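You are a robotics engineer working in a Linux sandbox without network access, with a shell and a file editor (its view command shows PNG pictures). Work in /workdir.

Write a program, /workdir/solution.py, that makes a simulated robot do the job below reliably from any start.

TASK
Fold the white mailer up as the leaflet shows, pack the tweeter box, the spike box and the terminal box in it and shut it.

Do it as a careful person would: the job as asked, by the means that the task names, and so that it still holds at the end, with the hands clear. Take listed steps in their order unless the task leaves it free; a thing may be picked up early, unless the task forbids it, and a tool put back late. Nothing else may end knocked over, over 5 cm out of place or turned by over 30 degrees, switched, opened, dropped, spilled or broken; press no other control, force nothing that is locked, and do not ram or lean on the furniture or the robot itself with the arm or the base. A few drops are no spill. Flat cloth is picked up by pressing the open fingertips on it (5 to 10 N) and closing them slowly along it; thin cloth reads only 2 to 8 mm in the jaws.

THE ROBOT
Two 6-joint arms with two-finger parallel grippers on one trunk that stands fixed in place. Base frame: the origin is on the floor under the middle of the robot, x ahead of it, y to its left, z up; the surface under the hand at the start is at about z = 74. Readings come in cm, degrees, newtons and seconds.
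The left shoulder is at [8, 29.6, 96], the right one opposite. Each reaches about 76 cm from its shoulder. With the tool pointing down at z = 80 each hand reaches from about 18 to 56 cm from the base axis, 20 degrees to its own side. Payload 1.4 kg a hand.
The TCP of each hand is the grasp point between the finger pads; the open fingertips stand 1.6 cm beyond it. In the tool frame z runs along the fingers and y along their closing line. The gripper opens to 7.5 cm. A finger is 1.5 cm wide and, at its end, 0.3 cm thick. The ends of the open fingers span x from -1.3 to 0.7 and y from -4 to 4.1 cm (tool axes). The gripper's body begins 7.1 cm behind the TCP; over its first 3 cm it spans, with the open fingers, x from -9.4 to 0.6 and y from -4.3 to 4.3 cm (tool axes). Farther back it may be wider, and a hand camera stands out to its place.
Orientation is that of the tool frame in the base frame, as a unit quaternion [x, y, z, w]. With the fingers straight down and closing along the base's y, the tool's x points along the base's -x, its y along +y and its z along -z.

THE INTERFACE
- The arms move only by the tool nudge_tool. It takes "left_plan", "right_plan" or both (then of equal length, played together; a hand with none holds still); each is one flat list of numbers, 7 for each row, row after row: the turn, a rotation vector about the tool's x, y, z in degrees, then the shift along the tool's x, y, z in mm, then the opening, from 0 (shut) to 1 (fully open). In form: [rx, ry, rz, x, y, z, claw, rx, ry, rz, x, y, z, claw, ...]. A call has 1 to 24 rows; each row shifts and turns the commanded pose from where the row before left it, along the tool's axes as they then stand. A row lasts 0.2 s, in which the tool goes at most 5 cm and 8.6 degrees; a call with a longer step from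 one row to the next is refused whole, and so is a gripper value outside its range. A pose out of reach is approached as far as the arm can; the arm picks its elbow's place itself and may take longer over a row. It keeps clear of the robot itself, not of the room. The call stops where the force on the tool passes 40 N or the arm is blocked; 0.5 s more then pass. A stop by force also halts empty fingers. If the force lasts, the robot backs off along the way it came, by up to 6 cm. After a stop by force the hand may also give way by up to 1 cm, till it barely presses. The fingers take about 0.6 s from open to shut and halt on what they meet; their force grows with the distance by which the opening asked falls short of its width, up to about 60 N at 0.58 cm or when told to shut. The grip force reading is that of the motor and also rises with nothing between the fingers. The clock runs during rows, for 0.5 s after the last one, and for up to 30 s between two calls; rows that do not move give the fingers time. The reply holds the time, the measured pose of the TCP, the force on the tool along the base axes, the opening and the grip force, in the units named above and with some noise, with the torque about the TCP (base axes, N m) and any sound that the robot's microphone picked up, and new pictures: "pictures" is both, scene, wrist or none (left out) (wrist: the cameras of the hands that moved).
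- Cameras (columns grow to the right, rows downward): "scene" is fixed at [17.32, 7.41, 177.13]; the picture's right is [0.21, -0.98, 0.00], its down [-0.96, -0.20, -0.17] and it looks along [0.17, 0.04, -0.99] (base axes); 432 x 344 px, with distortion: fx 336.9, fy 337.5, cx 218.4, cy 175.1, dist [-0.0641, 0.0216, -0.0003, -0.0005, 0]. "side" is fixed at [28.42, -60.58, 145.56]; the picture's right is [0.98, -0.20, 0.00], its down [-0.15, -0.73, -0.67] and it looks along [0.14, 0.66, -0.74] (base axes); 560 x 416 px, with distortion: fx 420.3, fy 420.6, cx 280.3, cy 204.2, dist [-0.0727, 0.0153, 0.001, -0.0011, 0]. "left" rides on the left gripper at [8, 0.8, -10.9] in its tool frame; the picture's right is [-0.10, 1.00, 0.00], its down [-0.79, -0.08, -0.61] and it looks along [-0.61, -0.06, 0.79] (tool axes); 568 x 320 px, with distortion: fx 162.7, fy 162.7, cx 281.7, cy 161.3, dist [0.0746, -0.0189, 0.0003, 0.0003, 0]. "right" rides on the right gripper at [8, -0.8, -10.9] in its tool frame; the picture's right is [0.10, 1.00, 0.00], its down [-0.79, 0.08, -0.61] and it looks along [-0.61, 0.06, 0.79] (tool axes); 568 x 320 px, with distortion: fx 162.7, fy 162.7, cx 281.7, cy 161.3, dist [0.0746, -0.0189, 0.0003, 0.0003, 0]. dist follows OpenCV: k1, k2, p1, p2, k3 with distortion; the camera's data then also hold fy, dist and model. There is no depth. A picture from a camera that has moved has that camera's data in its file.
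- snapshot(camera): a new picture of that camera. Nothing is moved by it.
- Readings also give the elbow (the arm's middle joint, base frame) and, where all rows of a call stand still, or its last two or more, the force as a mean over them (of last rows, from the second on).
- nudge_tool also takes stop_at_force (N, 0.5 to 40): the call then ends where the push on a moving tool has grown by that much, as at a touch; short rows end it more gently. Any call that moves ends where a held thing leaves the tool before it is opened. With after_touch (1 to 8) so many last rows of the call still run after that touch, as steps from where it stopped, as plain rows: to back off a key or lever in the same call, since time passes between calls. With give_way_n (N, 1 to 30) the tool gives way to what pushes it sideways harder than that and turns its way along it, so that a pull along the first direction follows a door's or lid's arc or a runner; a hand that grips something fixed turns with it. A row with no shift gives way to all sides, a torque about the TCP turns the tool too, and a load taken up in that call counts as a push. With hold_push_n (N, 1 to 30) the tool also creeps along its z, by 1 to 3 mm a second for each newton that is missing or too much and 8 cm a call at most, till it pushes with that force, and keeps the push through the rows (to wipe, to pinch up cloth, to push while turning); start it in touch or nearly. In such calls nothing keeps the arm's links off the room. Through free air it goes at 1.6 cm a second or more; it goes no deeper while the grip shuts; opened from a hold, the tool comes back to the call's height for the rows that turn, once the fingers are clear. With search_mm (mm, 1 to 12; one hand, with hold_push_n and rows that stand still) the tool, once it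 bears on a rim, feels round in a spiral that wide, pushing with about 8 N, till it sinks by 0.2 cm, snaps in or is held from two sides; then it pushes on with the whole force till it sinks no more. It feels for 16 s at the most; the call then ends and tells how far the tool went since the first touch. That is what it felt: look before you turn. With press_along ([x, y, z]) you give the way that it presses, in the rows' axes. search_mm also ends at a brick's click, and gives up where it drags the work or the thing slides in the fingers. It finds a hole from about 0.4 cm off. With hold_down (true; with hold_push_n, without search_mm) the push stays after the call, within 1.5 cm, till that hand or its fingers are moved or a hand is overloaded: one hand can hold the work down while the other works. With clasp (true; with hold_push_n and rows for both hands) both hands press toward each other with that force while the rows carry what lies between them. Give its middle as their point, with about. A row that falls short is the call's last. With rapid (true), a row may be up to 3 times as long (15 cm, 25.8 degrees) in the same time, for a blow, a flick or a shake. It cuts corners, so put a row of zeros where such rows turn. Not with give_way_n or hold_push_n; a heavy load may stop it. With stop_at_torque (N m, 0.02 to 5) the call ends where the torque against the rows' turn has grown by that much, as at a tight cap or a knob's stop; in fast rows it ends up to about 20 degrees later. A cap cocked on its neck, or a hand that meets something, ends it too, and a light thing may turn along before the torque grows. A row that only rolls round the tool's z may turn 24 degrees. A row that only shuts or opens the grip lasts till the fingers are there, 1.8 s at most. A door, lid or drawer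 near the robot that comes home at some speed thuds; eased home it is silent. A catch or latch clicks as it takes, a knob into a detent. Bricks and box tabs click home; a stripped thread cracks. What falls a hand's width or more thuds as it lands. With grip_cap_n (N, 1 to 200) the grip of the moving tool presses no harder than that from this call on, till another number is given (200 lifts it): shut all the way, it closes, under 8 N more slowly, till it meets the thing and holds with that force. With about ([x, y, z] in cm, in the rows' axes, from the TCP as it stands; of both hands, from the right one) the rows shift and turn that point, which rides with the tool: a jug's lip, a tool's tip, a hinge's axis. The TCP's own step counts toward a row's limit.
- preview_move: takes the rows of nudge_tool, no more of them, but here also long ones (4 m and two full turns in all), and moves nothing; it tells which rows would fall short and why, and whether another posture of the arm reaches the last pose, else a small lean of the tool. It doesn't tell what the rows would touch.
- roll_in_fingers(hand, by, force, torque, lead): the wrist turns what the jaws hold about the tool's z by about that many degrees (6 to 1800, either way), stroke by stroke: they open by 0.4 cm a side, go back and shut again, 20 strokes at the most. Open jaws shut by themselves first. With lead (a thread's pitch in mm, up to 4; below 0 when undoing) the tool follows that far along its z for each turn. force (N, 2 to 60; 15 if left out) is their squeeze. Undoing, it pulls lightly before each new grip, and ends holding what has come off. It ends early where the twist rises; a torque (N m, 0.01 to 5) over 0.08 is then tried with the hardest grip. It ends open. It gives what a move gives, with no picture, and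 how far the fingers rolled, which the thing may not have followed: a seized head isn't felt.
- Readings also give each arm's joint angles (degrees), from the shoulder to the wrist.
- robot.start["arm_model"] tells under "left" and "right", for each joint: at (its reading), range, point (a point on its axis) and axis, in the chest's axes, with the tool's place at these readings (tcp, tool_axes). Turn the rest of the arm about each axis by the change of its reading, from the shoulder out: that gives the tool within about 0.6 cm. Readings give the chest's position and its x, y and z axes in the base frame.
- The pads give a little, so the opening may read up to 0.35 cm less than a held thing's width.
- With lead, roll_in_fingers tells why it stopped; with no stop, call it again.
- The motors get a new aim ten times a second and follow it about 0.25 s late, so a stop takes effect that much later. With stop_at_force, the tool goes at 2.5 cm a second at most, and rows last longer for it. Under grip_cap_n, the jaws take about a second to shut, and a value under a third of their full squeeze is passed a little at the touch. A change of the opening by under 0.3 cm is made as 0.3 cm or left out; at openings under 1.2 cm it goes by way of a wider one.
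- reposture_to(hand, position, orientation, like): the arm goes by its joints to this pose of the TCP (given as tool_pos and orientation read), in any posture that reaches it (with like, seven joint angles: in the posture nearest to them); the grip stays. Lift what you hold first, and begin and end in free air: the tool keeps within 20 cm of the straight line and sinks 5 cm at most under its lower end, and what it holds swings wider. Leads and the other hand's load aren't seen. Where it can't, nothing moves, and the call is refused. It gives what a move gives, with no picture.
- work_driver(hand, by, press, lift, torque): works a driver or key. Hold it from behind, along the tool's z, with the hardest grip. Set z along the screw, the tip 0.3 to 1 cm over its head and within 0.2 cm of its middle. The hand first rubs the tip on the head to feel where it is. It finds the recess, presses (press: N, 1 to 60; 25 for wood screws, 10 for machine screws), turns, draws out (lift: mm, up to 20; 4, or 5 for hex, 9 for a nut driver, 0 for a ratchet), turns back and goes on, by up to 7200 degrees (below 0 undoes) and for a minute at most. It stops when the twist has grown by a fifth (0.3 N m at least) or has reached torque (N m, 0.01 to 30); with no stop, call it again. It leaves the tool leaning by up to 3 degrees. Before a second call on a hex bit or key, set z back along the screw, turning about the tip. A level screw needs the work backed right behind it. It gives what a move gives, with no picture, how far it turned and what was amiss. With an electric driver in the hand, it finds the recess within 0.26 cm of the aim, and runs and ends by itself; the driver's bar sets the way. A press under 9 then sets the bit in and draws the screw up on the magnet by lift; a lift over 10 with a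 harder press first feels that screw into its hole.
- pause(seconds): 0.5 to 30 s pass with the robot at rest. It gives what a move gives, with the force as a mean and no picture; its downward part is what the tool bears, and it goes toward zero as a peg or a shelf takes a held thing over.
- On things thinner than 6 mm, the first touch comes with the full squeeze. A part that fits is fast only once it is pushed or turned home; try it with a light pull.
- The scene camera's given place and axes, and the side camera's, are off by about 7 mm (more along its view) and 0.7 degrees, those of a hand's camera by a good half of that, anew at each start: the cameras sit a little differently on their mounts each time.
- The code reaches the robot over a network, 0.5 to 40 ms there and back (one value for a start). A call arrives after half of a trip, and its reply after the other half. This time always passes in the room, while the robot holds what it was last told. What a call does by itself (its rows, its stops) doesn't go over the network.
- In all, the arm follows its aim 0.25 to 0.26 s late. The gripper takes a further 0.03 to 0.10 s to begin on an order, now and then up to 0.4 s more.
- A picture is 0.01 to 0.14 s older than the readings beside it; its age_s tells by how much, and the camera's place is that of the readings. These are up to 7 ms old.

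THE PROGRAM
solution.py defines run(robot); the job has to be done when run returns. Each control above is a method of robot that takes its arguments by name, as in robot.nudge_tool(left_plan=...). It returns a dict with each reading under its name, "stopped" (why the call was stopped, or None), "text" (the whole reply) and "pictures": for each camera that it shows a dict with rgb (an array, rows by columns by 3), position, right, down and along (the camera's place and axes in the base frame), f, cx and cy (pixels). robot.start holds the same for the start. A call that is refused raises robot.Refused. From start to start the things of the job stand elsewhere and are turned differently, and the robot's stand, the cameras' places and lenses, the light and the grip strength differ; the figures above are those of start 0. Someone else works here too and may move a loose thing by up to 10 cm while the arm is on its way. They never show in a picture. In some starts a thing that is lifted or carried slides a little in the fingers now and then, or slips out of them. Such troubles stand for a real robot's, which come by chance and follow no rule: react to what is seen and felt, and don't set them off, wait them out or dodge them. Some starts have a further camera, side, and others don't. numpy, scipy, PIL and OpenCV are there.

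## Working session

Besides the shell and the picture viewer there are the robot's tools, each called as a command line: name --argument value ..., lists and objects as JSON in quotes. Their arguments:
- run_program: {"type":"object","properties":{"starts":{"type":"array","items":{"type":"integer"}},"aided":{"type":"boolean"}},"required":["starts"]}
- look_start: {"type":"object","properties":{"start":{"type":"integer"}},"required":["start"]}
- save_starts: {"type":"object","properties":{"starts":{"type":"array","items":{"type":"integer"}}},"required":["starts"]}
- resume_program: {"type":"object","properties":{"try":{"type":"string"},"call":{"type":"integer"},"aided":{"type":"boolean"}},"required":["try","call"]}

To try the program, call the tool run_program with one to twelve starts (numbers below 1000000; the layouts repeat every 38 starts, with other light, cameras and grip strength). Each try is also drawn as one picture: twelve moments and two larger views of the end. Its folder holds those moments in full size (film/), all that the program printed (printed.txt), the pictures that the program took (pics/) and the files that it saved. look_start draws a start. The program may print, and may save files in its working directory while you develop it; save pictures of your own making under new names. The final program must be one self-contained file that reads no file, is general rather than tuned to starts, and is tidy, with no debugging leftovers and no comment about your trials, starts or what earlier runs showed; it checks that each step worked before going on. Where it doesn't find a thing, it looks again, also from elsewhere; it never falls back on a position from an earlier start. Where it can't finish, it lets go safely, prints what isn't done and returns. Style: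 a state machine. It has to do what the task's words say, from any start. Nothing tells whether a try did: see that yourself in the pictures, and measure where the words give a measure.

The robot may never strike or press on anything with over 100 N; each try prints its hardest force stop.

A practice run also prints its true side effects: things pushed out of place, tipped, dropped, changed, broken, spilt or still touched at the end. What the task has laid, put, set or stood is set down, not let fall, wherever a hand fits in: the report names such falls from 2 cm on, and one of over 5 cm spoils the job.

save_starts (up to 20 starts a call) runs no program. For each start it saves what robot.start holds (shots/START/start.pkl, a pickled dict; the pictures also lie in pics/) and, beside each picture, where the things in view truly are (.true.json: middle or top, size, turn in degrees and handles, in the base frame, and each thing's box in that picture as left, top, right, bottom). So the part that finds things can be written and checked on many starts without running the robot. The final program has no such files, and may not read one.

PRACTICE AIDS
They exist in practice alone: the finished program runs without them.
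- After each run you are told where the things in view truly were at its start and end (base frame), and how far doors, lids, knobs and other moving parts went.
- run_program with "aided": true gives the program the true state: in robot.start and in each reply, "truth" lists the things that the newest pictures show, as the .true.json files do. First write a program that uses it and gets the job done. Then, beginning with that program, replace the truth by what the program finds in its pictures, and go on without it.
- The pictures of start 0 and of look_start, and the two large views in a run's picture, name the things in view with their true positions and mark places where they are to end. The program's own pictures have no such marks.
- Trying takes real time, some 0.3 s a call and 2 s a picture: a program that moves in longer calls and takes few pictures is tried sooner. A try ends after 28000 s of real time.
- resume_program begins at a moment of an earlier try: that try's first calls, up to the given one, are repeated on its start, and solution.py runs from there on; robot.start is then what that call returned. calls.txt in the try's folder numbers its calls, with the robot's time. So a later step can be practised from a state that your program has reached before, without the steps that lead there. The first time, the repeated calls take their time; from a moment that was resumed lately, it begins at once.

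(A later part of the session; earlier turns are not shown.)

```bash
cd /workdir && cat src/job.py src/rig.py
```

```text
ANYWHERE = (15, 65), (-30, 35), np.arange(0, 360, 4)
TRAY = grid(np.arange(-8.5, 8.6, 0.5), np.arange(-5, 5.1, 0.5), CARD)
SHUT = 86.5
LOOKOUTS = [ASIDE, gazing(40, 36, 98, 0, 0, 0), gazing(33, 20, 103, 20, 20, 0), gazing(26, 48, 95, -120, 20, 60)]


class GiveUp(Exception):
    """The job cannot be finished."""


class Job:
    """A state machine: after each step the cameras look again, and what they show decides the next state."""
    TRIES = 6

    def __init__(self, robot):
        self.rig = Rig(robot)
        self.eyes = Eyes(self.rig)
        self.plan, self.pose = None, None
        self.folds, self.expected, self.loose = dict.fromkeys(FOLDS, 0.0), {}, set()
        self.boxes, self.packed, self.held, self.sighted = {}, set(), None, None
        self.felt, self.clicked, self.locked = Counter(), set(), set()
        self.tries, self.troubles = Counter(), 0

    def run(self):
        while state := self.next_state():
            name, *arguments = state
            key = (name, *(a for a in arguments if isinstance(a, (str, int))))
            self.tries[key] += 1
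            if self.tries[key] > self.TRIES:
                raise GiveUp(f"{name.replace('_', ' ')} failed again and again")
            self.enter(name, arguments)

    def enter(self, name, arguments):
        try:
            getattr(self, name)(*arguments)
            self.troubles = 0
        except (Trouble, self.rig.robot.Refused) as trouble:
            print(f"{name.replace('_', ' ')}: {trouble}")
            self.troubles += 1
            self.recover()
        if self.plan:
            self.look()

    def next_state(self):
        folds = self.folds
        if not self.plan:
            return ("survey",)
        if min(folds["front"], folds["back"]) < 72 and not self.locked:
            slack = 2.5 + 0.5 * self.tries["turn_blank",]
            if max(folds["front"], folds["back"]) < 10 and not self.lies_at(self.plan.across, slack, 2.5 * slack):
                return self.clearing("turning") or ("turn_blank",)
            return self.clearing("walls") or (("raise_front",) if folds["front"] < 10 else ("raise_back",) if self.tuck_height() < 1.6
                                              else ("stand_back",) if folds["back"] < 72 else ("stand_front",))
        if not self.locked and not self.lies_at(self.plan.facing, 1.8, 4):
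            return self.clearing("sliding") or ("slide",)
        for side in (s for s in HANDS[::-1] if s not in self.locked):
            if self.stands(side):
                return ("press_side", side)
            if min(folds[f"{side} {wall} ear"] for wall in WALLS.values()) < 65:
                return self.clearing("sides") or ("turn_ears", side)
        for side in (s for s in HANDS[::-1] if s not in self.locked):
            return self.clearing("sides") or ("roll_side", side)
        for name in (n for n in GOODS if n not in self.packed):
            return ("seek", name) if name not in self.boxes else self.clearing("packing") or ("pack", name)
        if folds["lid"] > 70:
            return None if folds["lid"] > SHUT else ("press_shut",)
        if folds["tuck"] < 45 and max(folds["left wing"], folds["right wing"]) < 45:
            return ("bend_tuck",)
        for side in HANDS:
            if folds[f"{side} wing"] < 85:
                return ("turn_wing", side)
        return ("shut",)

    # What is known of the table

    def lies_at(self, goal, distance, angle):
        return (np.array(gap(self.pose, goal)) < (distance, angle)).all()

    def tuck_height(self):
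        return apply(panel_frames(self.folds)["tuck"], [0, 31.3, 0])[2]

    def stands(self, side):
        return self.folds[f"{side} outer"] > 80

    def bench(self):
        return Bench(self.rig, self.plan.table, placed(self.pose, self.folds), self.boxes, min(self.troubles, 3))

    def clearing(self, stage):
        bench, (now, later) = self.bench(), self.plan.needs(stage, self.pose)
        for name in self.boxes:
            move = self.tries["park", name] + self.tries["draw", name] < 6 and bench.clearing(name, now, later, stage == "packing")
            if move:
                return move[0], name, move[1:]
        return None

    def look(self):
        """Finds the mailer and the loose boxes anew, if need be with the hands elsewhere."""
        for lookout in [None, REST, *LOOKOUTS[1:3]]:
            if lookout is not None:
                self.look_from(lookout)
            views = self.eyes.look(*self.eyes.fixed, *HANDS)
            if self.follow_mailer(views, self.loose, False) or self.follow_mailer(views, self.loose, True):
                break
        else:
            raise GiveUp("the mailer is not to be seen lying on the table")
        if lookout is not None:
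            rest(self.rig, *HANDS)
        for side in self.clicked - self.locked:
            if self.stands(side):
                held = {*WALLS.values(), *(f"{side} {part}" for part in ("outer", "inner", "front ear", "back ear"))}
                self.locked.add(side)
                self.loose -= held
                self.folds.update(dict.fromkeys(held, 90.0))
        self.clicked = set()
        self.follow_boxes(views)

    def look_from(self, lookout):
        self.rig.travel({hand: inverse(self.rig.work) @ mirrored(lookout, hand) for hand in HANDS}, 0)

    def follow_mailer(self, views, loose, wide):
        """Takes the mailer's pose and folds from the views; tells whether they show it well enough."""
        views = [view for view in views if view.camera != "side"]
        guess = self.pose if self.loose or self.expected else search_blank(views, *ANYWHERE)
        pose, folds, quality = Tracker(views).track(guess, self.folds, self.expected, loose, wide)
        if quality < 0.13:
            return False
        self.rig.work = self.pose = pose
        self.folds, self.loose, self.expected = folds, self.loose | set(self.expected), {}
        return True

    def follow_boxes(self, views):
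        """Seeks each box that is not packed: in the tray, once that is made, and on the table."""
        bench, table = self.bench(), self.plan.table
        for name in (name for name in GOODS if name not in self.packed and name != self.sighted):
            if len(self.locked) == 2 and spot_box(views, bench.frames, name, apply(self.pose, TRAY))[1] > 0.03:
                self.packed.add(name)
                self.boxes.pop(name, None)
            elif (found := find_box(views, bench.frames, name, CELLS, (table.inside > 0) & (table.room > 0))) is not None:
                self.boxes[name] = bench.laid(name, found)
        self.sighted = None

    def undone(self):
        steps = {"folding the tray": len(self.locked) == 2, **{f"packing the {name}": name in self.packed for name in GOODS},
                 "shutting the lid": self.folds["lid"] > SHUT}
        return [step for step, done in steps.items() if not done]

    def sight_box(self, hand, name):
        """From above a box, looks until it lies still; gives its pose, turned as near as may be to the known one."""
        known, last = self.boxes[name], None
        for _ in range(5):
            around = known[:3, 3] + grid(np.arange(-12, 12.1, 0.75), np.arange(-12, 12.1, 0.75), 0)
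            found = find_box(self.eyes.look(hand), placed(self.pose, self.folds), name, around)
            if found is None:
                del self.boxes[name]
                raise Trouble(f"the {name} is not where it was")
            found = min((found @ frame(turn(Z, a)) for a in like_turns(name)), key=lambda pose: gap(pose, known)[1])
            if last is not None and gap(found, last)[0] < 0.35:
                self.boxes[name] = found
                if gap(found, known)[0] < 2 and gap(found, known)[1] < 12:
                    return found
                self.sighted = name
                break
            last = found
        raise Trouble(f"the {name} has moved")

    def recover(self):
        """Sets down what is held, lets go, and takes both hands up and out of the way."""
        rig = self.rig
        rig.work = np.eye(4)
        try:
            if self.held and holds(rig, *self.held[:2]):
                hand, name, T = self.held
                rig.travel({hand: [shifted(rig.pose(hand), z=3), shifted(T, z=10), shifted(T, z=3)]})
                set_down(rig, hand, name, T, JAWS)
            self.held = None
            for hand in sorted(HANDS, key=lambda hand: -rig.tip(hand)[2]):
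                if gap(rig.pose(hand), mirrored(REST, hand))[0] > 3:
                    with suppress(Trouble):
                        let_go(rig, hand)
            rest(rig, *HANDS)
        except (Trouble, rig.robot.Refused) as trouble:
            print(f"letting go: {trouble}")

    # The states

    def survey(self):
        rig, eyes = self.rig, self.eyes
        rig.travel({hand: mirrored(ASIDE, hand) for hand in HANDS}, 0)
        fixed, close = eyes.look(*eyes.fixed), []
        blank = search_blank(fixed, *ANYWHERE)
        blank = fit_mailer(fixed[:1], blank, {}, {}, (8, 4, 3))[0]
        for T in CALIBRATION_POSES:
            rig.travel({hand: mirrored(T, hand) for hand in HANDS})
            close += eyes.look(*HANDS)
        rest(rig, *HANDS)
        self.pose = eyes.calibrate(close, fixed, blank)
        self.plan = Plan(Table(fixed + close, self.pose))
        self.follow_boxes(fixed + close)

    def seek(self, name):
        for T in LOOKOUTS:
            self.look_from(T)
            self.follow_boxes(self.eyes.look(*self.eyes.fixed, *HANDS))
            if name in self.boxes:
                break
        rest(self.rig, *HANDS)

    def pick_up(self, hand, name, grip):
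        self.rig.work = np.eye(4)
        self.rig.travel({hand: way_down(self.rig, hand, self.boxes[name] @ grip)}, JAWS)
        T = self.sight_box(hand, name) @ grip
        self.held = hand, name, T
        return take(self.rig, hand, name, T)

    def park(self, name, move):
        hand, grip, put = move
        put = shifted(put, z=self.pick_up(hand, name, grip))
        self.rig.travel({hand: self.bench().carrying(hand, self.held[2], put)})
        set_down(self.rig, hand, name, put, JAWS)
        self.held, self.boxes[name] = None, put @ inverse(grip)
        lift_off(self.rig, hand, 6)
        rest(self.rig, hand)

    def draw(self, name, move):
        self.rig.work = np.eye(4)
        hand, way = move
        slide_fingers(self.rig, {hand: (way, [0 * Z] * len(way))})

    def turn_blank(self):
        self.rig.work = np.eye(4)
        slide_fingers(self.rig, squeezing(self.bench(), self.plan.drags(self.pose)))

    def raise_front(self):
        self.expected = {"front": 18}
        self.felt["front"] = pry_front(self.rig)

    def raise_back(self):
        self.expected = {"back": 5, "lid": 10}
        self.felt["back"] = pry_back(self.rig)

    def stand_back(self):
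        self.expected = {"back": 85, "lid": -17}
        fold_back(self.rig, self.felt["back"], self.folds["back"] > 45)
        self.folds.update({f"{side} back ear": -36.0 for side in SIDES})

    def stand_front(self):
        self.expected = {"front": 88}
        fold_front(self.rig, self.felt["front"])
        self.folds.update({f"{side} front ear": -36.0 for side in SIDES})

    def slide(self):
        self.loose |= {name for name in FOLDS if name.endswith("ear")}
        slide_by_front_wall(self.rig, self.folds["front"], self.plan.facing)
        self.pose = self.plan.facing

    def turn_ears(self, side):
        hold_for_side(self.rig, SIDES[side], 1)
        for e, wall in WALLS.items():
            if self.folds[f"{side} {wall} ear"] < 65:
                self.expected[f"{side} {wall} ear"] = 88
                fold_ear(self.rig, SIDES[side], e)
        rest(self.rig, side)
        leave_the_tray(self.rig, SIDES[side])

    def roll_side(self, side):
        rig, s, inner = self.rig, SIDES[side], f"{side} inner"
        hold_for_side(rig, s)
        if self.folds[inner] < 6:
            self.expected = {inner: 12}
            self.felt[side] = pry_side(rig, s)
            rest(rig, side)
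            self.follow_mailer(self.eyes.look("scene", side), (), False)
        if self.folds[inner] >= 6:
            self.expected = {f"{side} outer": 90, inner: 90}
            with self.listening(side):
                roll_side(rig, s, self.felt[side])
                lock_side(rig, s, self.felt[side])
        leave_the_tray(rig, s)

    def press_side(self, side):
        rig, s = self.rig, SIDES[side]
        hold_for_side(rig, s)
        with self.listening(side):
            straddle_side(rig, s)
            lock_side(rig, s, self.felt[side])
        if self.tries["press_side", side] > 1:
            self.clicked.add(side)
        leave_the_tray(rig, s)

    @contextmanager
    def listening(self, side):
        clicks = self.rig.clicks
        try:
            yield
        finally:
            if self.rig.clicks > clicks:
                self.clicked.add(side)

    def pack(self, name):
        rig, choice = self.rig, self.bench().packing_grip(name, self.boxes[name])
        if not choice:
            raise Trouble(f"no hand can take the {name}")
        hand, grip = choice
        high, lean = self.pick_up(hand, name, grip), math.degrees(math.acos(-grip[2, 2]))
        rig.travel({hand: self.bench().carrying(hand, self.held[2], self.pose @ shifted(beside_the_tray(SIDES[hand], lean), z=-3))})
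        rig.work = self.pose
        put_in_the_tray(rig, hand, name, lean, high)
        self.held = None

    def bend_tuck(self):
        self.expected = {"tuck": 56}
        crease_tuck(self.rig, 1, self.folds["lid"])

    def turn_wing(self, side):
        self.expected = {f"{side} wing": 95, "lid": -13}
        fold_wing(self.rig, SIDES[side], self.folds["lid"])

    def shut(self):
        self.expected = {"lid": 91, "tuck": 88}
        shut_lid(self.rig, 1, self.folds["lid"], self.folds["tuck"])

    def press_shut(self):
        self.expected = {"lid": 91, "tuck": 88}
        press_lid(self.rig, 1, self.folds["lid"])


def run(robot):
    job = Job(robot)
    try:
        job.run()
        print("The mailer is folded, packed and shut.")
    except GiveUp as reason:
        job.recover()
        print(f"Stopped, because {reason}. Not done: {', '.join(job.undone())}.")


JAWS = 7.5
TIP = 1.6
OUT_OF_REACH = "the way is out of reach"


class Trouble(Exception):
    """A step that did not work."""


def tip_at(point, R, corner=(0.0, 0.0)):
    """Tool pose that puts a point of the fingers' end (x, y in the tool) at a place."""
    return frame(R, np.asarray(point, float) - R @ [corner[0], corner[1], TIP])


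def standing(point, R):
    """Tool pose in which the shut fingers stand on a level surface at a place."""
    return tip_at(point, R, (0.6 if R[2, 0] < -0.02 else -0.8 if R[2, 0] > 0.02 else 0.0,
                             -0.3 * np.clip(R[2, 1] / 0.02, -1, 1)))


def shifted(T, x=0.0, y=0.0, z=0.0):
    return frame(T[:3, :3], T[:3, 3] + [x, y, z])


def leaning(toward, degrees):
    """Direction of fingers that point down and, by so many degrees, toward a level direction."""
    return unit(toward) * math.sin(math.radians(degrees)) - Z * math.cos(math.radians(degrees))


def row_from(A, B, claw):
    D = inverse(A) @ B
    return [float(v) for v in (*np.degrees(rotvec(D[:3, :3])), *(10 * D[:3, 3]), claw)]


class Arm:
    FRICTION = np.array([0.22, 0.55, 0.33, 0.25, 0.3, 0.25])

    def __init__(self, name, start, chest):
        self.name = name
        self.kin = Kinematics(start["arm_model"][name], chest)
        self.errors = ArmErrors(self.kin)
        self.note(start)
        self.start_anew(False)
        self.claw = min(1.0, self.opening / JAWS)

    def start_anew(self, lost):
        """Takes the reading for the commanded pose; a lost arm knows that pose only roughly."""
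        self.aim, self.command, self.lead, self.lost = self.reading, self.reading, np.zeros(6), lost

    def leading(self, T):
        """The command for a next aim, with each joint led by what its friction holds it back; and that lead."""
        q = self.kin.solve(T)[0]
        lead = np.clip(self.lead + 3 * (q - self.kin.solve(self.aim)[0]), -self.FRICTION, self.FRICTION)
        return self.kin.forward(q + lead) @ inverse(self.kin.forward(q)) @ T, lead

    def note(self, reply):
        if self.name + "_tool_pos" in reply:
            self.reading = frame(Rot.from_quat(reply[self.name + "_orientation"]).as_matrix(), reply[self.name + "_tool_pos"])
            self.force = np.array(reply[self.name + "_force"], float)
            self.opening, self.joints = reply[self.name + "_opening"], reply[self.name + "_joint angles"]

    def margin(self, T):
        return self.kin.solve(T)[1]

    def body_clearance(self, T):
        """How far hand and wrist keep from the robot's plate and from the arm's own foot."""
        centres, radii = (a[:self.kin.HAND + 6] for a in self.kin.spheres(T))
        foot = self.kin.points[0]
        plate = np.maximum(centres[:, 0] - foot[0] - 10.0, centres[:, 2] - foot[2] + 5.0)
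        return (np.minimum(plate, np.linalg.norm((centres - foot)[:, :2], axis=1) - 7.0) - radii).min()

    def outward(self, point):
        """The level direction from the arm's foot to a place."""
        return unit((np.asarray(point, float) - self.kin.points[0]) * [1, 1, 0])


class Rig:
    """Moves the arms. Poses are true ones, given in the frame `self.work`; a number in a way sets the opening (cm)."""
    ROWS = 24

    def __init__(self, robot):
        self.robot = robot
        chest = frame(np.array(robot.start["chest axes"], float).T, robot.start["chest position"])
        self.arms = {hand: Arm(hand, robot.start, chest) for hand in HANDS}
        self.work, self.clicks = np.eye(4), 0

    def call(self, control, **arguments):
        reply = getattr(self.robot, control)(**arguments)
        for arm in self.arms.values():
            arm.note(reply)
        self.clicks += "click" in reply["text"]
        return reply

    def pose(self, hand):
        arm = self.arms[hand]
        return inverse(self.work) @ arm.errors.true(arm.reading)

    def aim(self, hand):
        arm = self.arms[hand]
        return inverse(self.work) @ arm.errors.true(arm.aim)

    def tip(self, hand):
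        return apply(self.pose(hand), [0, 0, TIP])

    def lag(self, hand):
        """How far the soft arm stays behind its aim."""
        return self.aim(hand)[:3, 3] - self.pose(hand)[:3, 3]

    def force(self, hand):
        return self.work[:3, :3].T @ self.arms[hand].force

    def as_read(self, hand, T):
        return self.arms[hand].errors.read(self.work @ T)

    def pushing(self, hand, T, force, corner=(0.0, 0.0)):
        """The aim that makes the fingers' end, or another point of the tool, push with a force (N) at T."""
        T = self.work @ T
        aim = self.arms[hand].kin.loaded(T, self.work[:3, :3] @ force, apply(T, [*corner, TIP][:3]))
        return inverse(self.work) @ aim

    def arms_gap(self, left, right):
        (a, ra), (b, rb) = (self.arms[hand].kin.spheres(self.work @ T) for hand, T in zip(HANDS, (left, right)))
        return (np.linalg.norm(a[:, None] - b, axis=2) - ra[:, None] - rb).min()

    def rows(self, hand, way, step, swing):
        """Cuts a way into rows of aim and claw. A pair of pose and opening changes both together."""
        arm = self.arms[hand]
        T, claw, out = arm.aim, arm.claw, []
        for item in way if isinstance(way, list) else [way]:
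            goal, opening = item if isinstance(item, tuple) else (item, None) if np.ndim(item) else (None, item)
            T1 = T if goal is None else arm.kin.eased(self.as_read(hand, goal))
            claw1 = claw if opening is None else min(1.0, max(0.0, opening / JAWS))
            distance, angle = gap(T, T1)
            n = max(1, math.ceil(distance / step), math.ceil(angle / swing))
            late = goal is not None
            out += [(blend(T, T1, k / n), claw + (claw1 - claw) * (k - late) / n) for k in range(1, n + 1)]
            T, claw = T1, claw1
        return out if out[-1][1] == claw else out + [(T, claw)]

    def send(self, plans, options):
        """One call with as many of the rows as fit in; gives why it ended early, if it did, and how many rows are done."""
        arms, numbers, stages = [self.arms[hand] for hand in plans], {hand: [] for hand in plans}, []
        for k, goals in enumerate(zip(*plans.values())):
            commands = [arm.leading(T) for arm, (T, _) in zip(arms, goals)]
            gaps = [gap(arm.command, C) for arm, (C, _) in zip(arms, commands)]
            n = max(max(1, math.ceil(distance / 4.95), math.ceil(angle / 8.55)) for distance, angle in gaps)
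            if stages and len(stages) + n > self.ROWS:
                break
            for left in range(n, 0, -1):
                for arm, (T, claw), (C, lead) in zip(arms, goals, commands):
                    command = blend(arm.command, C, 1 / left)
                    numbers[arm.name] += row_from(arm.command, command, claw)
                    arm.aim, arm.command, arm.lead, arm.claw = blend(arm.aim, T, 1 / left), command, lead, claw
                stages.append((k, [(arm.aim, arm.command, arm.lead, arm.claw) for arm in arms]))
        reply = self.call("nudge_tool", **{hand + "_plan": plan for hand, plan in numbers.items()}, **options)
        last = re.search(r"(?:stopped in|as the arm can:) row (\d+)", reply["text"])
        k, states = stages[int(last.group(1)) - 1 if last else -1]
        for arm, state in zip(arms, states):
            arm.aim, arm.command, arm.lead, arm.claw = state
        if reply["stopped"]:
            for arm in self.arms.values():
                arm.start_anew(True)
            return reply["stopped"].split(";")[0], k
        short = re.findall(r"(left|right) hand out of reach.*short by ([\d.]+) cm and ([\d.]+)", reply["text"])
        for hand, distance, angle in short:
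            self.arms[hand].lost = True
            if float(distance) > 0.8 or float(angle) > 2.5:
                self.arms[hand].start_anew(True)
        return short and OUT_OF_REACH, k + 1

    def play(self, plans, patience=4, **options):
        """Plays rows. Past a few that fall short, where card slides out of the fingers, or after one jolt, it goes on."""
        count, shortfalls = max(len(plan) for plan in plans.values()), 0
        plans = {hand: plan + plan[-1:] * (count - len(plan)) for hand, plan in plans.items()}
        resting = {hand: (arm.aim, arm.claw) for hand, arm in self.arms.items() if hand not in plans}
        while count:
            why, done = self.send(plans, options)
            count -= done
            plans = {hand: plan[done:] for hand, plan in plans.items()}
            if why == OUT_OF_REACH:
                shortfalls += 1
            elif why:
                patience -= 1 if "held thing left" in why else 3
                plans.update({hand: [row] * count for hand, row in resting.items()})
            if patience < 0 or shortfalls > 5:
                raise Trouble(why)

    def move(self, ways, step=3.0, swing=7.0, **options):
        self.play({hand: self.rows(hand, way, step, swing) for hand, way in ways.items()}, **options)

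    def swing_rows(self, hand, goals, opening):
        """Rows through free air that go evenly in the joints from pose to pose."""
        arm = self.arms[hand]
        T, fine = arm.aim, []
        for goal in goals:
            T1 = arm.kin.eased(self.as_read(hand, goal))
            q0, q1 = arm.kin.solve(T)[0], arm.kin.solve(T1)[0]
            rest0, rest1 = inverse(arm.kin.forward(q0)) @ T, inverse(arm.kin.forward(q1)) @ T1
            n = max(2, math.ceil(np.abs(q1 - q0).max() / 1.5))
            for k in range(1, n + 1):
                P = arm.kin.forward(q0 + (q1 - q0) * k / n) @ blend(rest0, rest1, k / n)
                P[2, 3] = max(P[2, 3], T[2, 3] + (T1[2, 3] - T[2, 3]) * k / n - 0.5)
                fine.append(P)
            T = T1
        poses, last = [], arm.aim
        for P, following in zip(fine, fine[1:]):
            distance, angle = gap(last, following)
            if distance > 4.2 or angle > 7.6:
                poses.append(P)
                last = P
        claw = arm.claw if opening is None else min(1.0, opening / JAWS)
        return [(P, claw) for P in poses + [T]]

    def reachable(self, hand, goals):
        """Asks the robot whether the open hand could travel by way of these poses."""
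        if self.arms[hand].claw < 1:
            self.move({hand: [JAWS] * 3})
        poses = [T for T, _ in self.swing_rows(hand, goals, None)]
        poses = [self.arms[hand].command] + poses[::-math.ceil(len(poses) / self.ROWS)][::-1]
        plan = [number for A, B in zip(poses, poses[1:]) for number in row_from(A, B, 1.0)]
        return "fall short" not in self.call("preview_move", **{hand + "_plan": plan})["text"]

    def travel(self, goals, opening=None):
        """Takes the hands through free air by way of the given poses."""
        lost = [self.arms[hand] for hand in goals if self.arms[hand].lost]
        for arm in lost:
            arm.start_anew(True)
        self.play({hand: self.swing_rows(hand, way if isinstance(way, list) else [way], opening) for hand, way in goals.items()}, 0)
        for arm in lost:
            with suppress(self.robot.Refused):
                arm.lost = bool(self.call("reposture_to", hand=arm.name, position=arm.command[:3, 3].tolist(), like=arm.joints,
                                          orientation=Rot.from_matrix(arm.command[:3, :3]).as_quat().tolist())["stopped"])

    def settle(self, hand, T, tries=2, within=0.1, axes=(1, 1, 1)):
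        """Makes up for what the soft arm falls short of a place."""
        for _ in range(tries):
            miss = (T[:3, 3] - self.pose(hand)[:3, 3]) * axes
            if np.linalg.norm(miss) < within:
                break
            self.move({hand: shifted(self.aim(hand), *np.clip(miss, -2.5, 2.5))})
```

```bash
cd /workdir && cat src/fold.py src/lid.py
```

```text
HAND_AT = {side_sign: hand for hand, side_sign in SIDES.items()}
PALM = (0.3, 0.0, -7.1)
REST = frame(aimed(leaning(X, 10), -X), [35, 29, 95])


def cos_sin(degrees):
    return math.cos(math.radians(degrees)), math.sin(math.radians(degrees))


def rest(rig, *hands, by_way_of=()):
    """Takes hands, shut, to where they are clear of the mailer and their cameras see it."""
    rig.travel({hand: [*by_way_of, inverse(rig.work) @ mirrored(REST, hand)] for hand in hands}, 0)


def lift_off(rig, hand, height):
    here = rig.pose(hand)
    rig.move({hand: [here, shifted(here, z=height)]}, step=2)


def let_go(rig, hand):
    """Stops pushing, opens, draws the fingers back and lifts them."""
    here = rig.pose(hand)
    back = shifted(here, *-7 * here[:3, 2])
    up = shifted(back, z=np.clip(REST[2, 3] - back[2, 3], 0, 10))
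    rig.move({hand: [here, *[rig.arms[hand].opening + 2.5] * 4, back, up]}, step=2, grip_cap_n=200)


def hold(rig, hand, T, force):
    """Sets shut fingers down at a pose and leaves them pushing there with a force."""
    rig.move({hand: shifted(T, z=0.8)}, step=1.5)
    rig.settle(hand, shifted(T, z=0.8), 1, 0.3)
    lag = rig.lag(hand)
    rig.move({hand: [shifted(T, *lag - 0.4 * Z), shifted(rig.pushing(hand, T, force), *lag)]}, step=0.6)


def hold_base(rig, hand, x, y, R, force, by_way_of=()):
    T = standing([x, y, CARD], R)
    rig.travel({hand: [*by_way_of, shifted(T, z=4)]}, 0)
    hold(rig, hand, T, force)


class Crease:
    """A fold line through a point, and the flap that turns up about it."""

    def __init__(self, x, y, out, length):
        self.point, self.out, self.length = np.array([x, y, CARD / 2]), out, length

    def along(self, angle):
        return np.dot(cos_sin(angle), [self.out, Z])

    def ahead(self, angle):
        return self.along(angle + 90)

    def at(self, angle, radius, off):
        return self.point + self.along(angle) * radius + self.ahead(angle) * off


def pry(rig, hand, crease, camera_side, press, lift, top, give, tilt=7.0, opening=JAWS):
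    """Lifts a flat flap by pressing one fingertip against its cut edge; gives the height at which the table was felt."""
    def turned(angle):
        return aimed(leaning(-crease.out, tilt - give * angle), camera_side)

    corner = (0, np.sign(turned(0)[:, 1] @ crease.out) * opening / 2)

    def at_edge(angle, beyond=0.0):
        return tip_at(crease.at(angle, crease.length + beyond, -0.1), turned(angle), corner)

    before = at_edge(0, 1.2)
    rig.travel({hand: [shifted(before, z=8), shifted(before, z=4)]}, opening)
    rig.move({hand: shifted(before, z=1)}, step=1.5)
    rig.settle(hand, shifted(before, z=1), 1, 0.2)
    lag = np.minimum(rig.lag(hand), [9, 9, 0])
    touching = shifted(rig.pushing(hand, at_edge(0, -0.5), -crease.out * 3 - 4 * Z, corner), z=-0.3)
    pressed = rig.pushing(hand, at_edge(0, -0.5), -crease.out * max(press, 7) - 2 * Z, corner)
    rig.move({hand: [shifted(T, *lag) for T in (shifted(before, z=-0.7), touching, pressed)]}, step=0.5)
    off = np.clip(apply(rig.pose(hand), [*corner, TIP]) - crease.at(0, crease.length, -0.1), -0.8, 0.8)
    forces = {a: -crease.along(a) * press + crease.ahead(a) * (min(1.2, a - 2) + lift * min(1, a / 16)) for a in range(0, top + 1, 5)}
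    rig.move({hand: [shifted(rig.pushing(hand, at_edge(a), force, corner), *off) for a, force in forces.items()]}, step=0.7)
    here = rig.pose(hand)
    rig.move({hand: [here, shifted(here, *crease.along(top) * 2.2)]}, step=1.2)
    return off[2]


def pry_front(rig):
    """With the blank lying across and its lid to the left, raises the front wall enough for a finger."""
    hold_base(rig, "left", -3, 3.8, aimed(leaning(0.2 * X - Y, 38), -X), -27 * Z - 5 * Y)
    felt = pry(rig, "right", Crease(-3, -5.9, -Y, 7.25), -X, 13, 3.2, 40, 0.6)
    lift_off(rig, "left", 4)
    rest(rig, *HANDS)
    return felt


def hold_for_back(rig):
    hold_base(rig, "right", -3, -2.8, aimed(leaning(Y, 38), -X), -25 * Z + 4 * Y)


def pry_back(rig):
    """Raises back wall, lid and tuck together by the tuck's edge."""
    hold_for_back(rig)
    felt = pry(rig, "left", Crease(-3, 12.6, Y, 18.7), -X, 10, 1.1, 40, 0.7)
    lift_off(rig, "right", 4)
    rest(rig, *HANDS)
    return felt


def fold_back(rig, felt, raised):
    """Gets a finger under the lid, raises it, then breaks the back wall's crease far over so that it stays upright."""
    hand, crease = "left", Crease(-3, 5.9, Y, 7.3)

    def at(y, z, lean):
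        return tip_at([-3, y, z + felt], aimed(leaning(-Y, lean), -X))

    def behind(angle, radius=5.5):
        return at(*crease.at(angle, radius, -0.3)[1:], np.interp(angle, [0, 30, 60, 90, 160], [50, 64, 66, 55, 30]))

    hold_for_back(rig)
    if not raised:
        rig.travel({hand: [shifted(behind(2.5, 27), z=9), shifted(behind(2.5, 27.5), z=3)]}, 0)
        rig.move({hand: [behind(2.5, 27), behind(3, 23.5)]}, step=1.5)
        rig.move({hand: [behind(a, 22.5) for a in range(10, 111, 10)] + [behind(a, 21) for a in range(95, 49, -15)]}, step=3.5)
    else:
        rig.travel({hand: at(28, 9, 55)}, 0)
    rig.move({hand: [at(22, 8, 64), at(17, 4, 66)]}, step=3.5)
    rig.move({hand: [at(10.8, 2.7, 66), behind(45, 5.2), behind(58, 5.2)]}, step=1.5)
    rig.move({hand: [rig.pushing(hand, behind(a), crease.ahead(a) * np.interp(a, [60, 80, 130, 150, 160], [1.5, 3.5, 5, 18, 24]))
                     for a in range(70, 161, 10)]}, step=1.2)
    rig.call("pause", seconds=4)
    rig.move({hand: [behind(a) for a in range(150, 69, -20)] + [shifted(behind(70), y=7)]}, step=2)
    lift_off(rig, "right", 4)
    rest(rig, hand, by_way_of=[at(26, 9, 50)])
    rest(rig, "right")


ROUND_THE_LID = [standing([-14, 16, 23], aimed(leaning(X - Y, 35), -X)), standing([-14, 3, 23], aimed(leaning(X, 20), -X)),
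                 standing([-5, 0.5, 14], aimed(leaning(X, 10), -X))]


def fold_front(rig, felt):
    """Breaks the front wall's crease far over, just past the fingers that hold the base."""
    hand, crease = "right", Crease(4, -5.9, -Y, 7.25)

    def behind(angle, radius=5.3):
        return tip_at(crease.at(angle, radius, -0.3) + felt * Z, aimed(leaning(Y, np.interp(angle, [0, 90, 160], [52, 58, 50])), -X))

    hold_base(rig, "left", -5, 2.8, aimed(leaning(X, 10), -X), -25 * Z - 3 * Y, ROUND_THE_LID)
    rig.travel({hand: [shifted(behind(8, 9), y=-3, z=5), behind(8, 9)]}, 0)
    rig.settle(hand, behind(8, 9), 1)
    rig.move({hand: [behind(9, 5.6)] + [rig.pushing(hand, behind(a), crease.ahead(a) * np.interp(a, [130, 150, 155], [3.5, 16, 18]))
                                        for a in range(15, 156, 10)]}, step=1.2)
    rig.call("pause", seconds=3)
    rig.move({hand: [behind(a) for a in range(150, 69, -20)] + [shifted(behind(70), y=-5)]}, step=2)
    here = rig.pose("left")
    rig.move({"left": [here, shifted(here, y=-1.5, z=3), shifted(here, y=-2, z=10)]}, step=2.5)
    rest(rig, "left", by_way_of=ROUND_THE_LID[::-1])
    rest(rig, hand, by_way_of=[standing([2, -22, 12], aimed(leaning(Y, 30), -X))])


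def slide_by_front_wall(rig, front, goal):
    """Takes the mailer by its standing front wall and slides it over the table to a pose."""
    hand, start = "left", rig.work
    grip = tip_at(Crease(-5, -5.9, -Y, 7.25).at(front, 4.9, 0), aimed(leaning(X, 15), -X))
    way = ROUND_THE_LID[:2] if yaw_of(start) > -45 else []
    rig.travel({hand: [*way, shifted(grip, y=2, z=8), shifted(grip, z=4)]}, 4.5)
    rig.move({hand: grip}, step=1.5)
    rig.settle(hand, grip, 1, 0.2)
    rig.move({hand: 0}, grip_cap_n=200)
    held = rig.aim(hand)
    rig.move({hand: [inverse(start) @ blend(start, goal, (1 - cos_sin(a)[0]) / 2) @ held for a in range(9, 181, 9)]}, step=2.5, swing=8)
    rig.work = goal
    rig.move({hand: 4.5})
    lift_off(rig, hand, 7)
    rest(rig, hand, by_way_of=[shifted(rig.aim(hand), x=-12, y=-1, z=4)])


def over_the_tray(s):
    """A way for the hand opposite to side s to above the base."""
    return [standing([-s * 13, -3, 16], aimed(leaning(s * X, 10), -s * X - Y)),
            standing([-s * 5.5, 0, 11], aimed(leaning(s * X, 20), -s * X))]


def hold_for_side(rig, s, aside=5.5):
    way = over_the_tray(s)
    hold_base(rig, HAND_AT[-s], -s * aside, -0.5, way[-1][:3, :3], -24 * Z + 3 * s * X, way)


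def leave_the_tray(rig, s):
    lift_off(rig, HAND_AT[-s], 9)
    rest(rig, HAND_AT[-s], by_way_of=over_the_tray(s)[::-1])


def within_roll(rig, hand, T, limit=114):
    """The pose rolled about the fingers' end by as much as the last joint asks."""
    def roll(pose):
        return rig.arms[hand].kin.solve(rig.as_read(hand, pose))[0][5]

    more = roll(T) - np.clip(roll(T), -limit, limit)
    return min((T @ hinge([0, 0, TIP], Z, k * more) for k in (1, -1)), key=lambda pose: abs(roll(pose))) if more else T


def fold_ear(rig, s, e):
    """Sweeps the ear on side s of the front (e = -1) or back wall (e = 1) inward and pinches it against that wall."""
    hand, pivot = HAND_AT[s], np.array([s * 9.99, e * 5.9, 2.5])

    def key(angle, outer=None, push=2.0):
        along, ahead = (np.dot(cos_sin(a), [s * X, -e * Y]) for a in (angle, angle + 90))
        point = pivot + along * np.interp(angle, [30, 75, 110, 150], [4.0, 3.6, 3.2, 3.0]) - 0.2 * ahead
        opening = max(0, (np.interp(angle, [110, 150], [7.6, 6.15]) if outer is None else outer) - e * point[1])
        R = aimed(leaning(-s * X, np.interp(angle, [60, 120], [42, 45])), Z)
        T = within_roll(rig, hand, tip_at(point + e * Y * opening / 2, R, (0.3, 0)))
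        return rig.pushing(hand, T, ahead * push * np.interp(angle, [120, 150], [1, 0])), opening

    before = shifted(key(-50, push=0)[0], y=e * 2.5)
    rig.travel({hand: shifted(before, x=s * 5.5, z=2.5)}, 0)
    rig.move({hand: before}, step=2)
    rig.move({hand: [key(a) for a in (*range(-50, 101, 15), 112, 124, 136, 148, 160, 160)]}, step=1.2, grip_cap_n=200)
    rig.call("pause", seconds=2)
    rig.move({hand: [key(a, 6.0, 0) for a in (145, 130, 115, 100, 85, 85)]}, step=1.2)
    T, opening = key(80, 7.2, 0)
    rig.move({hand: [(T, opening), shifted(T, x=s * 7, z=2)]}, step=2)


def pry_side(rig, s):
    return pry(rig, HAND_AT[s], Crease(s * 17.3, -2.5, s * X, 7.9), -Y, 8, 1.9, 55, 0.1, tilt=15, opening=4)


def roll_side(rig, s, felt):
    """Lifts a side wall with one finger, bends its inner part over the ears and pinches the two parts together."""
    hand = HAND_AT[s]

    def key(out, z, lean, opening, push_out=0.0, push_up=0.0):
        tilt = np.interp(lean, [0, 40], [38, 8])
        R = turn(X, tilt) @ aimed(leaning(-s * X, lean), -Y)
        inner = (0, -np.sign(R[0, 1]) * s * opening / 2)
        T = tip_at([s * out, np.interp(tilt, [8, 38], [-2.5, 1.4]), z + felt], R, inner)
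        return rig.pushing(hand, T, np.array([s * push_out, 0, push_up]), inner), opening

    rig.travel({hand: [key(29, 8, 35, 0)[0], key(27.5, 4, 45, 0)[0]]}, 0)
    rig.move({hand: [key(27, 0.9, 50, 0), key(25, 0.8, 52, 0), key(23, 1.0, 54, 0, -1.5), key(21, 3, 57, 0, -1, 0.5),
                     key(19.2, 5.9, 60, 0, -1, 0.5), key(16.6, 8.6, 60, 0, -1, 0.5)]}, step=1.5)
    rig.move({hand: [key(16, 9, 60, 7, -1, 0.5), key(13.1, 10.2, 59, 7, -1), key(11, 10.6, 55, 7, -1), key(9.3, 10.5, 50, 7, -1),
                     key(7.8, 10.1, 45, 6.6, -1, -1), key(6.8, 9.2, 40, 6, -1.5, -1.5)]}, step=1)
    rig.move({hand: [key(6.4, 7.4, 27, 5.4, -1, -2), key(7, 5.4, 14, 4.1, -0.5, -2), key(7.9, 4, 5, 2.9, 0, -2),
                     key(8.4, 3, 0, 2.3, 0, -2)]}, step=0.8)
    rig.move({hand: [0] * 4}, grip_cap_n=200)


def lock_side(rig, s, felt):
    """With the doubled wall between the fingers, presses its top down with the palm until the tabs click."""
    hand, R, clicks = HAND_AT[s], turn(X, 38) @ aimed(-Z, -Y), rig.clicks
    x = s * np.clip(s * rig.tip(hand)[0], 9.5, 10.5)

    def palm(z, force=0.0):
        return rig.pushing(hand, frame(R, [x, -2.6, z + felt] - R @ PALM), -Z * force, PALM)

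    rig.move({hand: [1.6] * 2 + [palm(9.3), palm(8.2, 3)]}, step=1.2)
    rig.move({hand: [1.02] * 3})
    for force in range(8, 36, 5):
        rig.move({hand: palm(8.0, force)}, step=0.8)
        if rig.clicks > clicks or rig.force(hand)[2] > 31:
            break
    rig.move({hand: [1.5] * 5 + [palm(9.5), 4.5, shifted(palm(9.5), z=7.5)]}, step=2)
    rest(rig, hand, by_way_of=[shifted(rig.aim(hand), x=s * 10, y=-2, z=2)])


def straddle_side(rig, s):
    """Comes down over a doubled wall that stands and takes it between the fingers."""
    hand, T = HAND_AT[s], tip_at([s * 10, 1.4, 3], turn(X, 38) @ aimed(-Z, -Y))
    rig.travel({hand: [shifted(T, x=s * 10, y=-2, z=9), shifted(T, z=7)]}, 4.5)
    rig.move({hand: [T, 0, 0, 0]}, step=1.5, grip_cap_n=200)


def lid_frames(lid, tuck=0.0):
    return panel_frames({"back": 90, "lid": lid, "tuck": tuck})


def side_on(s, lean):
    """Fingers that reach in from side s along a flap's faces, in the axes of the flat blank."""
    return aimed(np.dot(cos_sin(lean), [-Y, -s * X]), s * X - Y)


def crease_tuck(rig, s, lid, top=110):
    """Takes the tuck by its faces and bends it over, pushing along the lid so that the lid itself keeps its place."""
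    hand, upright = HAND_AT[s], -16

    def grip(lid_angle, tuck=0.0, back=0.0):
        return lid_frames(lid_angle, tuck)["tuck"] @ tip_at([s * (4.5 + back), 26.5, CARD / 2], side_on(s, 68))

    def bent(lid_angle, tuck, down=9.0, ahead=-1.7):
        F, T = lid_frames(lid_angle)["lid"], grip(lid_angle, tuck)
        on_crease = apply(inverse(T), apply(F, [s * 4.5, 24.66, 0]))
        return shifted(rig.pushing(hand, T, F[:3, :3] @ [0, -down, ahead], on_crease), *lag)

    rig.travel({hand: [grip(lid, back=16), grip(lid, back=8)]}, 5)
    rig.move({hand: grip(lid)}, step=2)
    rig.settle(hand, grip(lid), 2, 0.3)
    lag = rig.lag(hand)
    rig.move({hand: [0] * 2}, grip_cap_n=200)
    rig.move({hand: [bent(lid, 0, 8, 0)] + [bent(lid + (upright - lid) * a / 60, a) for a in range(10, 61, 10)]}, step=1.5)
    rig.move({hand: [bent(upright, a) for a in range(70, 101, 10)]}, step=1.5)
    _, y, z = apply(rig.pose(hand) @ inverse(grip(0)), [0, 5.9, 18.9])
    yielded = np.clip(math.degrees(math.atan2(5.9 - y, z - 7.47)) - upright, -5, 15)
    rig.move({hand: bent(upright, top + yielded)}, step=1.5)
    rig.move({hand: [bent(upright, 90, 8, -1), bent(upright, 75, 6, -0.5), bent(upright, 63, 0, 0)]}, step=1.5)
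    rig.move({hand: [3, 3, shifted(rig.aim(hand), x=s * 10)]}, step=2)
    rest(rig, hand, by_way_of=[shifted(rig.aim(hand), x=s * 8, y=-3)])


def onto_the_goods(s):
    """A way for the hand of side s under the tuck and down on the middle box."""
    def leant(lean, x, y, z):
        return standing([s * (1.2 + x), y, 2.1 + z], turn(Y, s * 8) @ aimed(leaning(Y, lean), -Y))

    return [leant(30, 16, -3.8, 7.9), leant(30, 0, -3.8, 6.7), leant(35, 0, -1.6, 3.4), leant(39.5, 0, 0.5, 0)]


def fold_wing(rig, s, lid):
    """While the other hand holds the packed tray down, sweeps a wing round and pinches it against the lid."""
    hand, holder = HAND_AT[s], HAND_AT[-s]
    F, R = lid_frames(lid + 9)["lid"], side_on(s, 78)

    def key(out, front, back, push=0.0):
        opening = max(0, front - back)
        T = F @ tip_at([s * (9.22 + out), 18.8, CARD / 2 + front - opening / 2], R)
        return rig.pushing(hand, T, F[:3, :3] @ unit([-s * front, 0, out]) * push), opening

    *way, held = onto_the_goods(-s)
    rig.travel({holder: way}, 0)
    hold(rig, holder, held, -15 * Z)
    before = key(3.6, -4, 0)[0]
    rig.travel({hand: [shifted(before, x=s * 9, y=-8), shifted(before, x=s * 7)]}, 0)
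    rig.move({hand: before}, step=2)
    rig.move({hand: [key(3.6, 0, 0, 1), key(3.3, 2.2, -1, 2), key(2.4, 3.5, -2.5, 2), key(0.8, 3.9, -3, 2), key(-1, 3.5, -3, 2),
                     key(-2.3, 2.4, -2, 2), key(-3.1, 1.2, -1, 1), key(-3.4, 0.5, -0.5), key(-3.4, 0.5, -0.5)]}, step=1.2, grip_cap_n=200)
    rig.call("pause", seconds=1)
    rig.move({hand: [key(-3, 1.2, -1.5), key(-2, 2.6, -2), key(1, 3, -2.5), key(9, 3, -2.5)]}, step=1.5)
    rig.move({holder: [rig.pose(holder)] + [shifted(T, z=0.6) for T in way[::-1]]}, step=2.5)
    rest(rig, *HANDS)


def astride(s, lid, tuck, on_tuck, on_lid=None, tilt=None, opening=None):
    """Pose and opening with one fingertip on the tuck and the other on the lid, so far from their crease, or level with it."""
    F = lid_frames(lid, tuck)
    front = apply(F["tuck"], [s * 1.5, 24.66 + on_tuck, 0])
    back = None if on_lid is None else apply(F["lid"], [s * 1.5, 24.66 - on_lid, 0])
    if tilt is not None:
        across = np.array([0, *cos_sin(tilt)]) * opening
        front, back = (front, front + across) if back is None else (back - across, back)
    line = back - front
    return tip_at((front + back) / 2, turn(line, s * 15) @ aimed(np.cross(line, X), s * X), (0.3, 0)), np.linalg.norm(line)


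def shut_lid(rig, s, lid, tuck):
    """Brings the lid down between two fingers that keep the tuck bent in, steers the tuck behind the front wall and presses."""
    hand, lag = HAND_AT[s], np.zeros(3)

    def follow(*keys, press=0.0):
        way = [astride(s, *key) for key in keys]
        rig.move({hand: [(shifted(rig.pushing(hand, T, -press * (Z + 0.2 * Y)), *lag), opening) for T, opening in way]}, step=1.2)

    def felt_lid():
        tips = [apply(rig.pose(hand), [0.3, k * rig.arms[hand].opening / 2, TIP]) for k in (-1, 1)]
        _, y, z = max(tips, key=lambda tip: tip[1])
        return math.degrees(math.atan2(5.9 - y, z - 7.47))

    first, poised = (lid, tuck, 5, None, 5, JAWS), (46, 106, 4.6, 6)
    above = astride(s, *first)[0]
    rig.travel({hand: [shifted(above, x=s * 14, y=-2, z=3), shifted(above, z=2.5)]}, JAWS)
    rig.settle(hand, shifted(above, z=2), 1, 0.3)
    follow(first, (lid + 6, (tuck + 103) / 2, 5, None, -2, JAWS), (lid + 9, 103, 5, None, -8, JAWS),
           (5, 105, 4.8, 2.3), (18, 105, 4.8, 3.6), (32, 105, 4.7, 5), poised)
    rig.settle(hand, astride(s, *poised)[0], 2, 0.25)
    lag = rig.aim(hand)[:3, 3] - astride(s, *poised)[0][:3, 3]
    follow((55, 107, 4.2, 6), (63, 105, 3.4, 6))
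    for press in range(3, 19, 3):
        follow((72, 100, 2.6, 6), press=press)
        if felt_lid() > 69:
            break
    follow((73, 100, 4, 6, 2, 6.6), (76, 100, 4, 6, -10, JAWS), press=3)
    follow((82, 90, 4, 5.7, -12, JAWS), (90, 90, 4, 5.5, -12, JAWS), press=3)
    follow((90, 90, 4, 5.5, -12, JAWS), press=14)
    rig.call("pause", seconds=2)
    lift_off(rig, hand, 10)
    rest(rig, hand, by_way_of=[shifted(rig.aim(hand), x=s * 14, z=2)])


def press_lid(rig, s, lid):
    """Presses a lid that stands ajar home by its front edge."""
    hand, R = HAND_AT[s], aimed(leaning(-s * X, 10), s * X)
    ajar, home = (standing(apply(lid_frames(angle)["lid"], [0, 23, 0]), R) for angle in (lid, 90))
    rig.travel({hand: [shifted(ajar, x=s * 14, z=8), shifted(ajar, z=4)]}, 0)
    rig.move({hand: ajar}, step=1.5)
    rig.move({hand: rig.pushing(hand, home, -22 * Z)}, step=0.8)
    rig.call("pause", seconds=2)
    lift_off(rig, hand, 8)
    rest(rig, hand, by_way_of=[shifted(rig.aim(hand), x=s * 14, z=2)])
```

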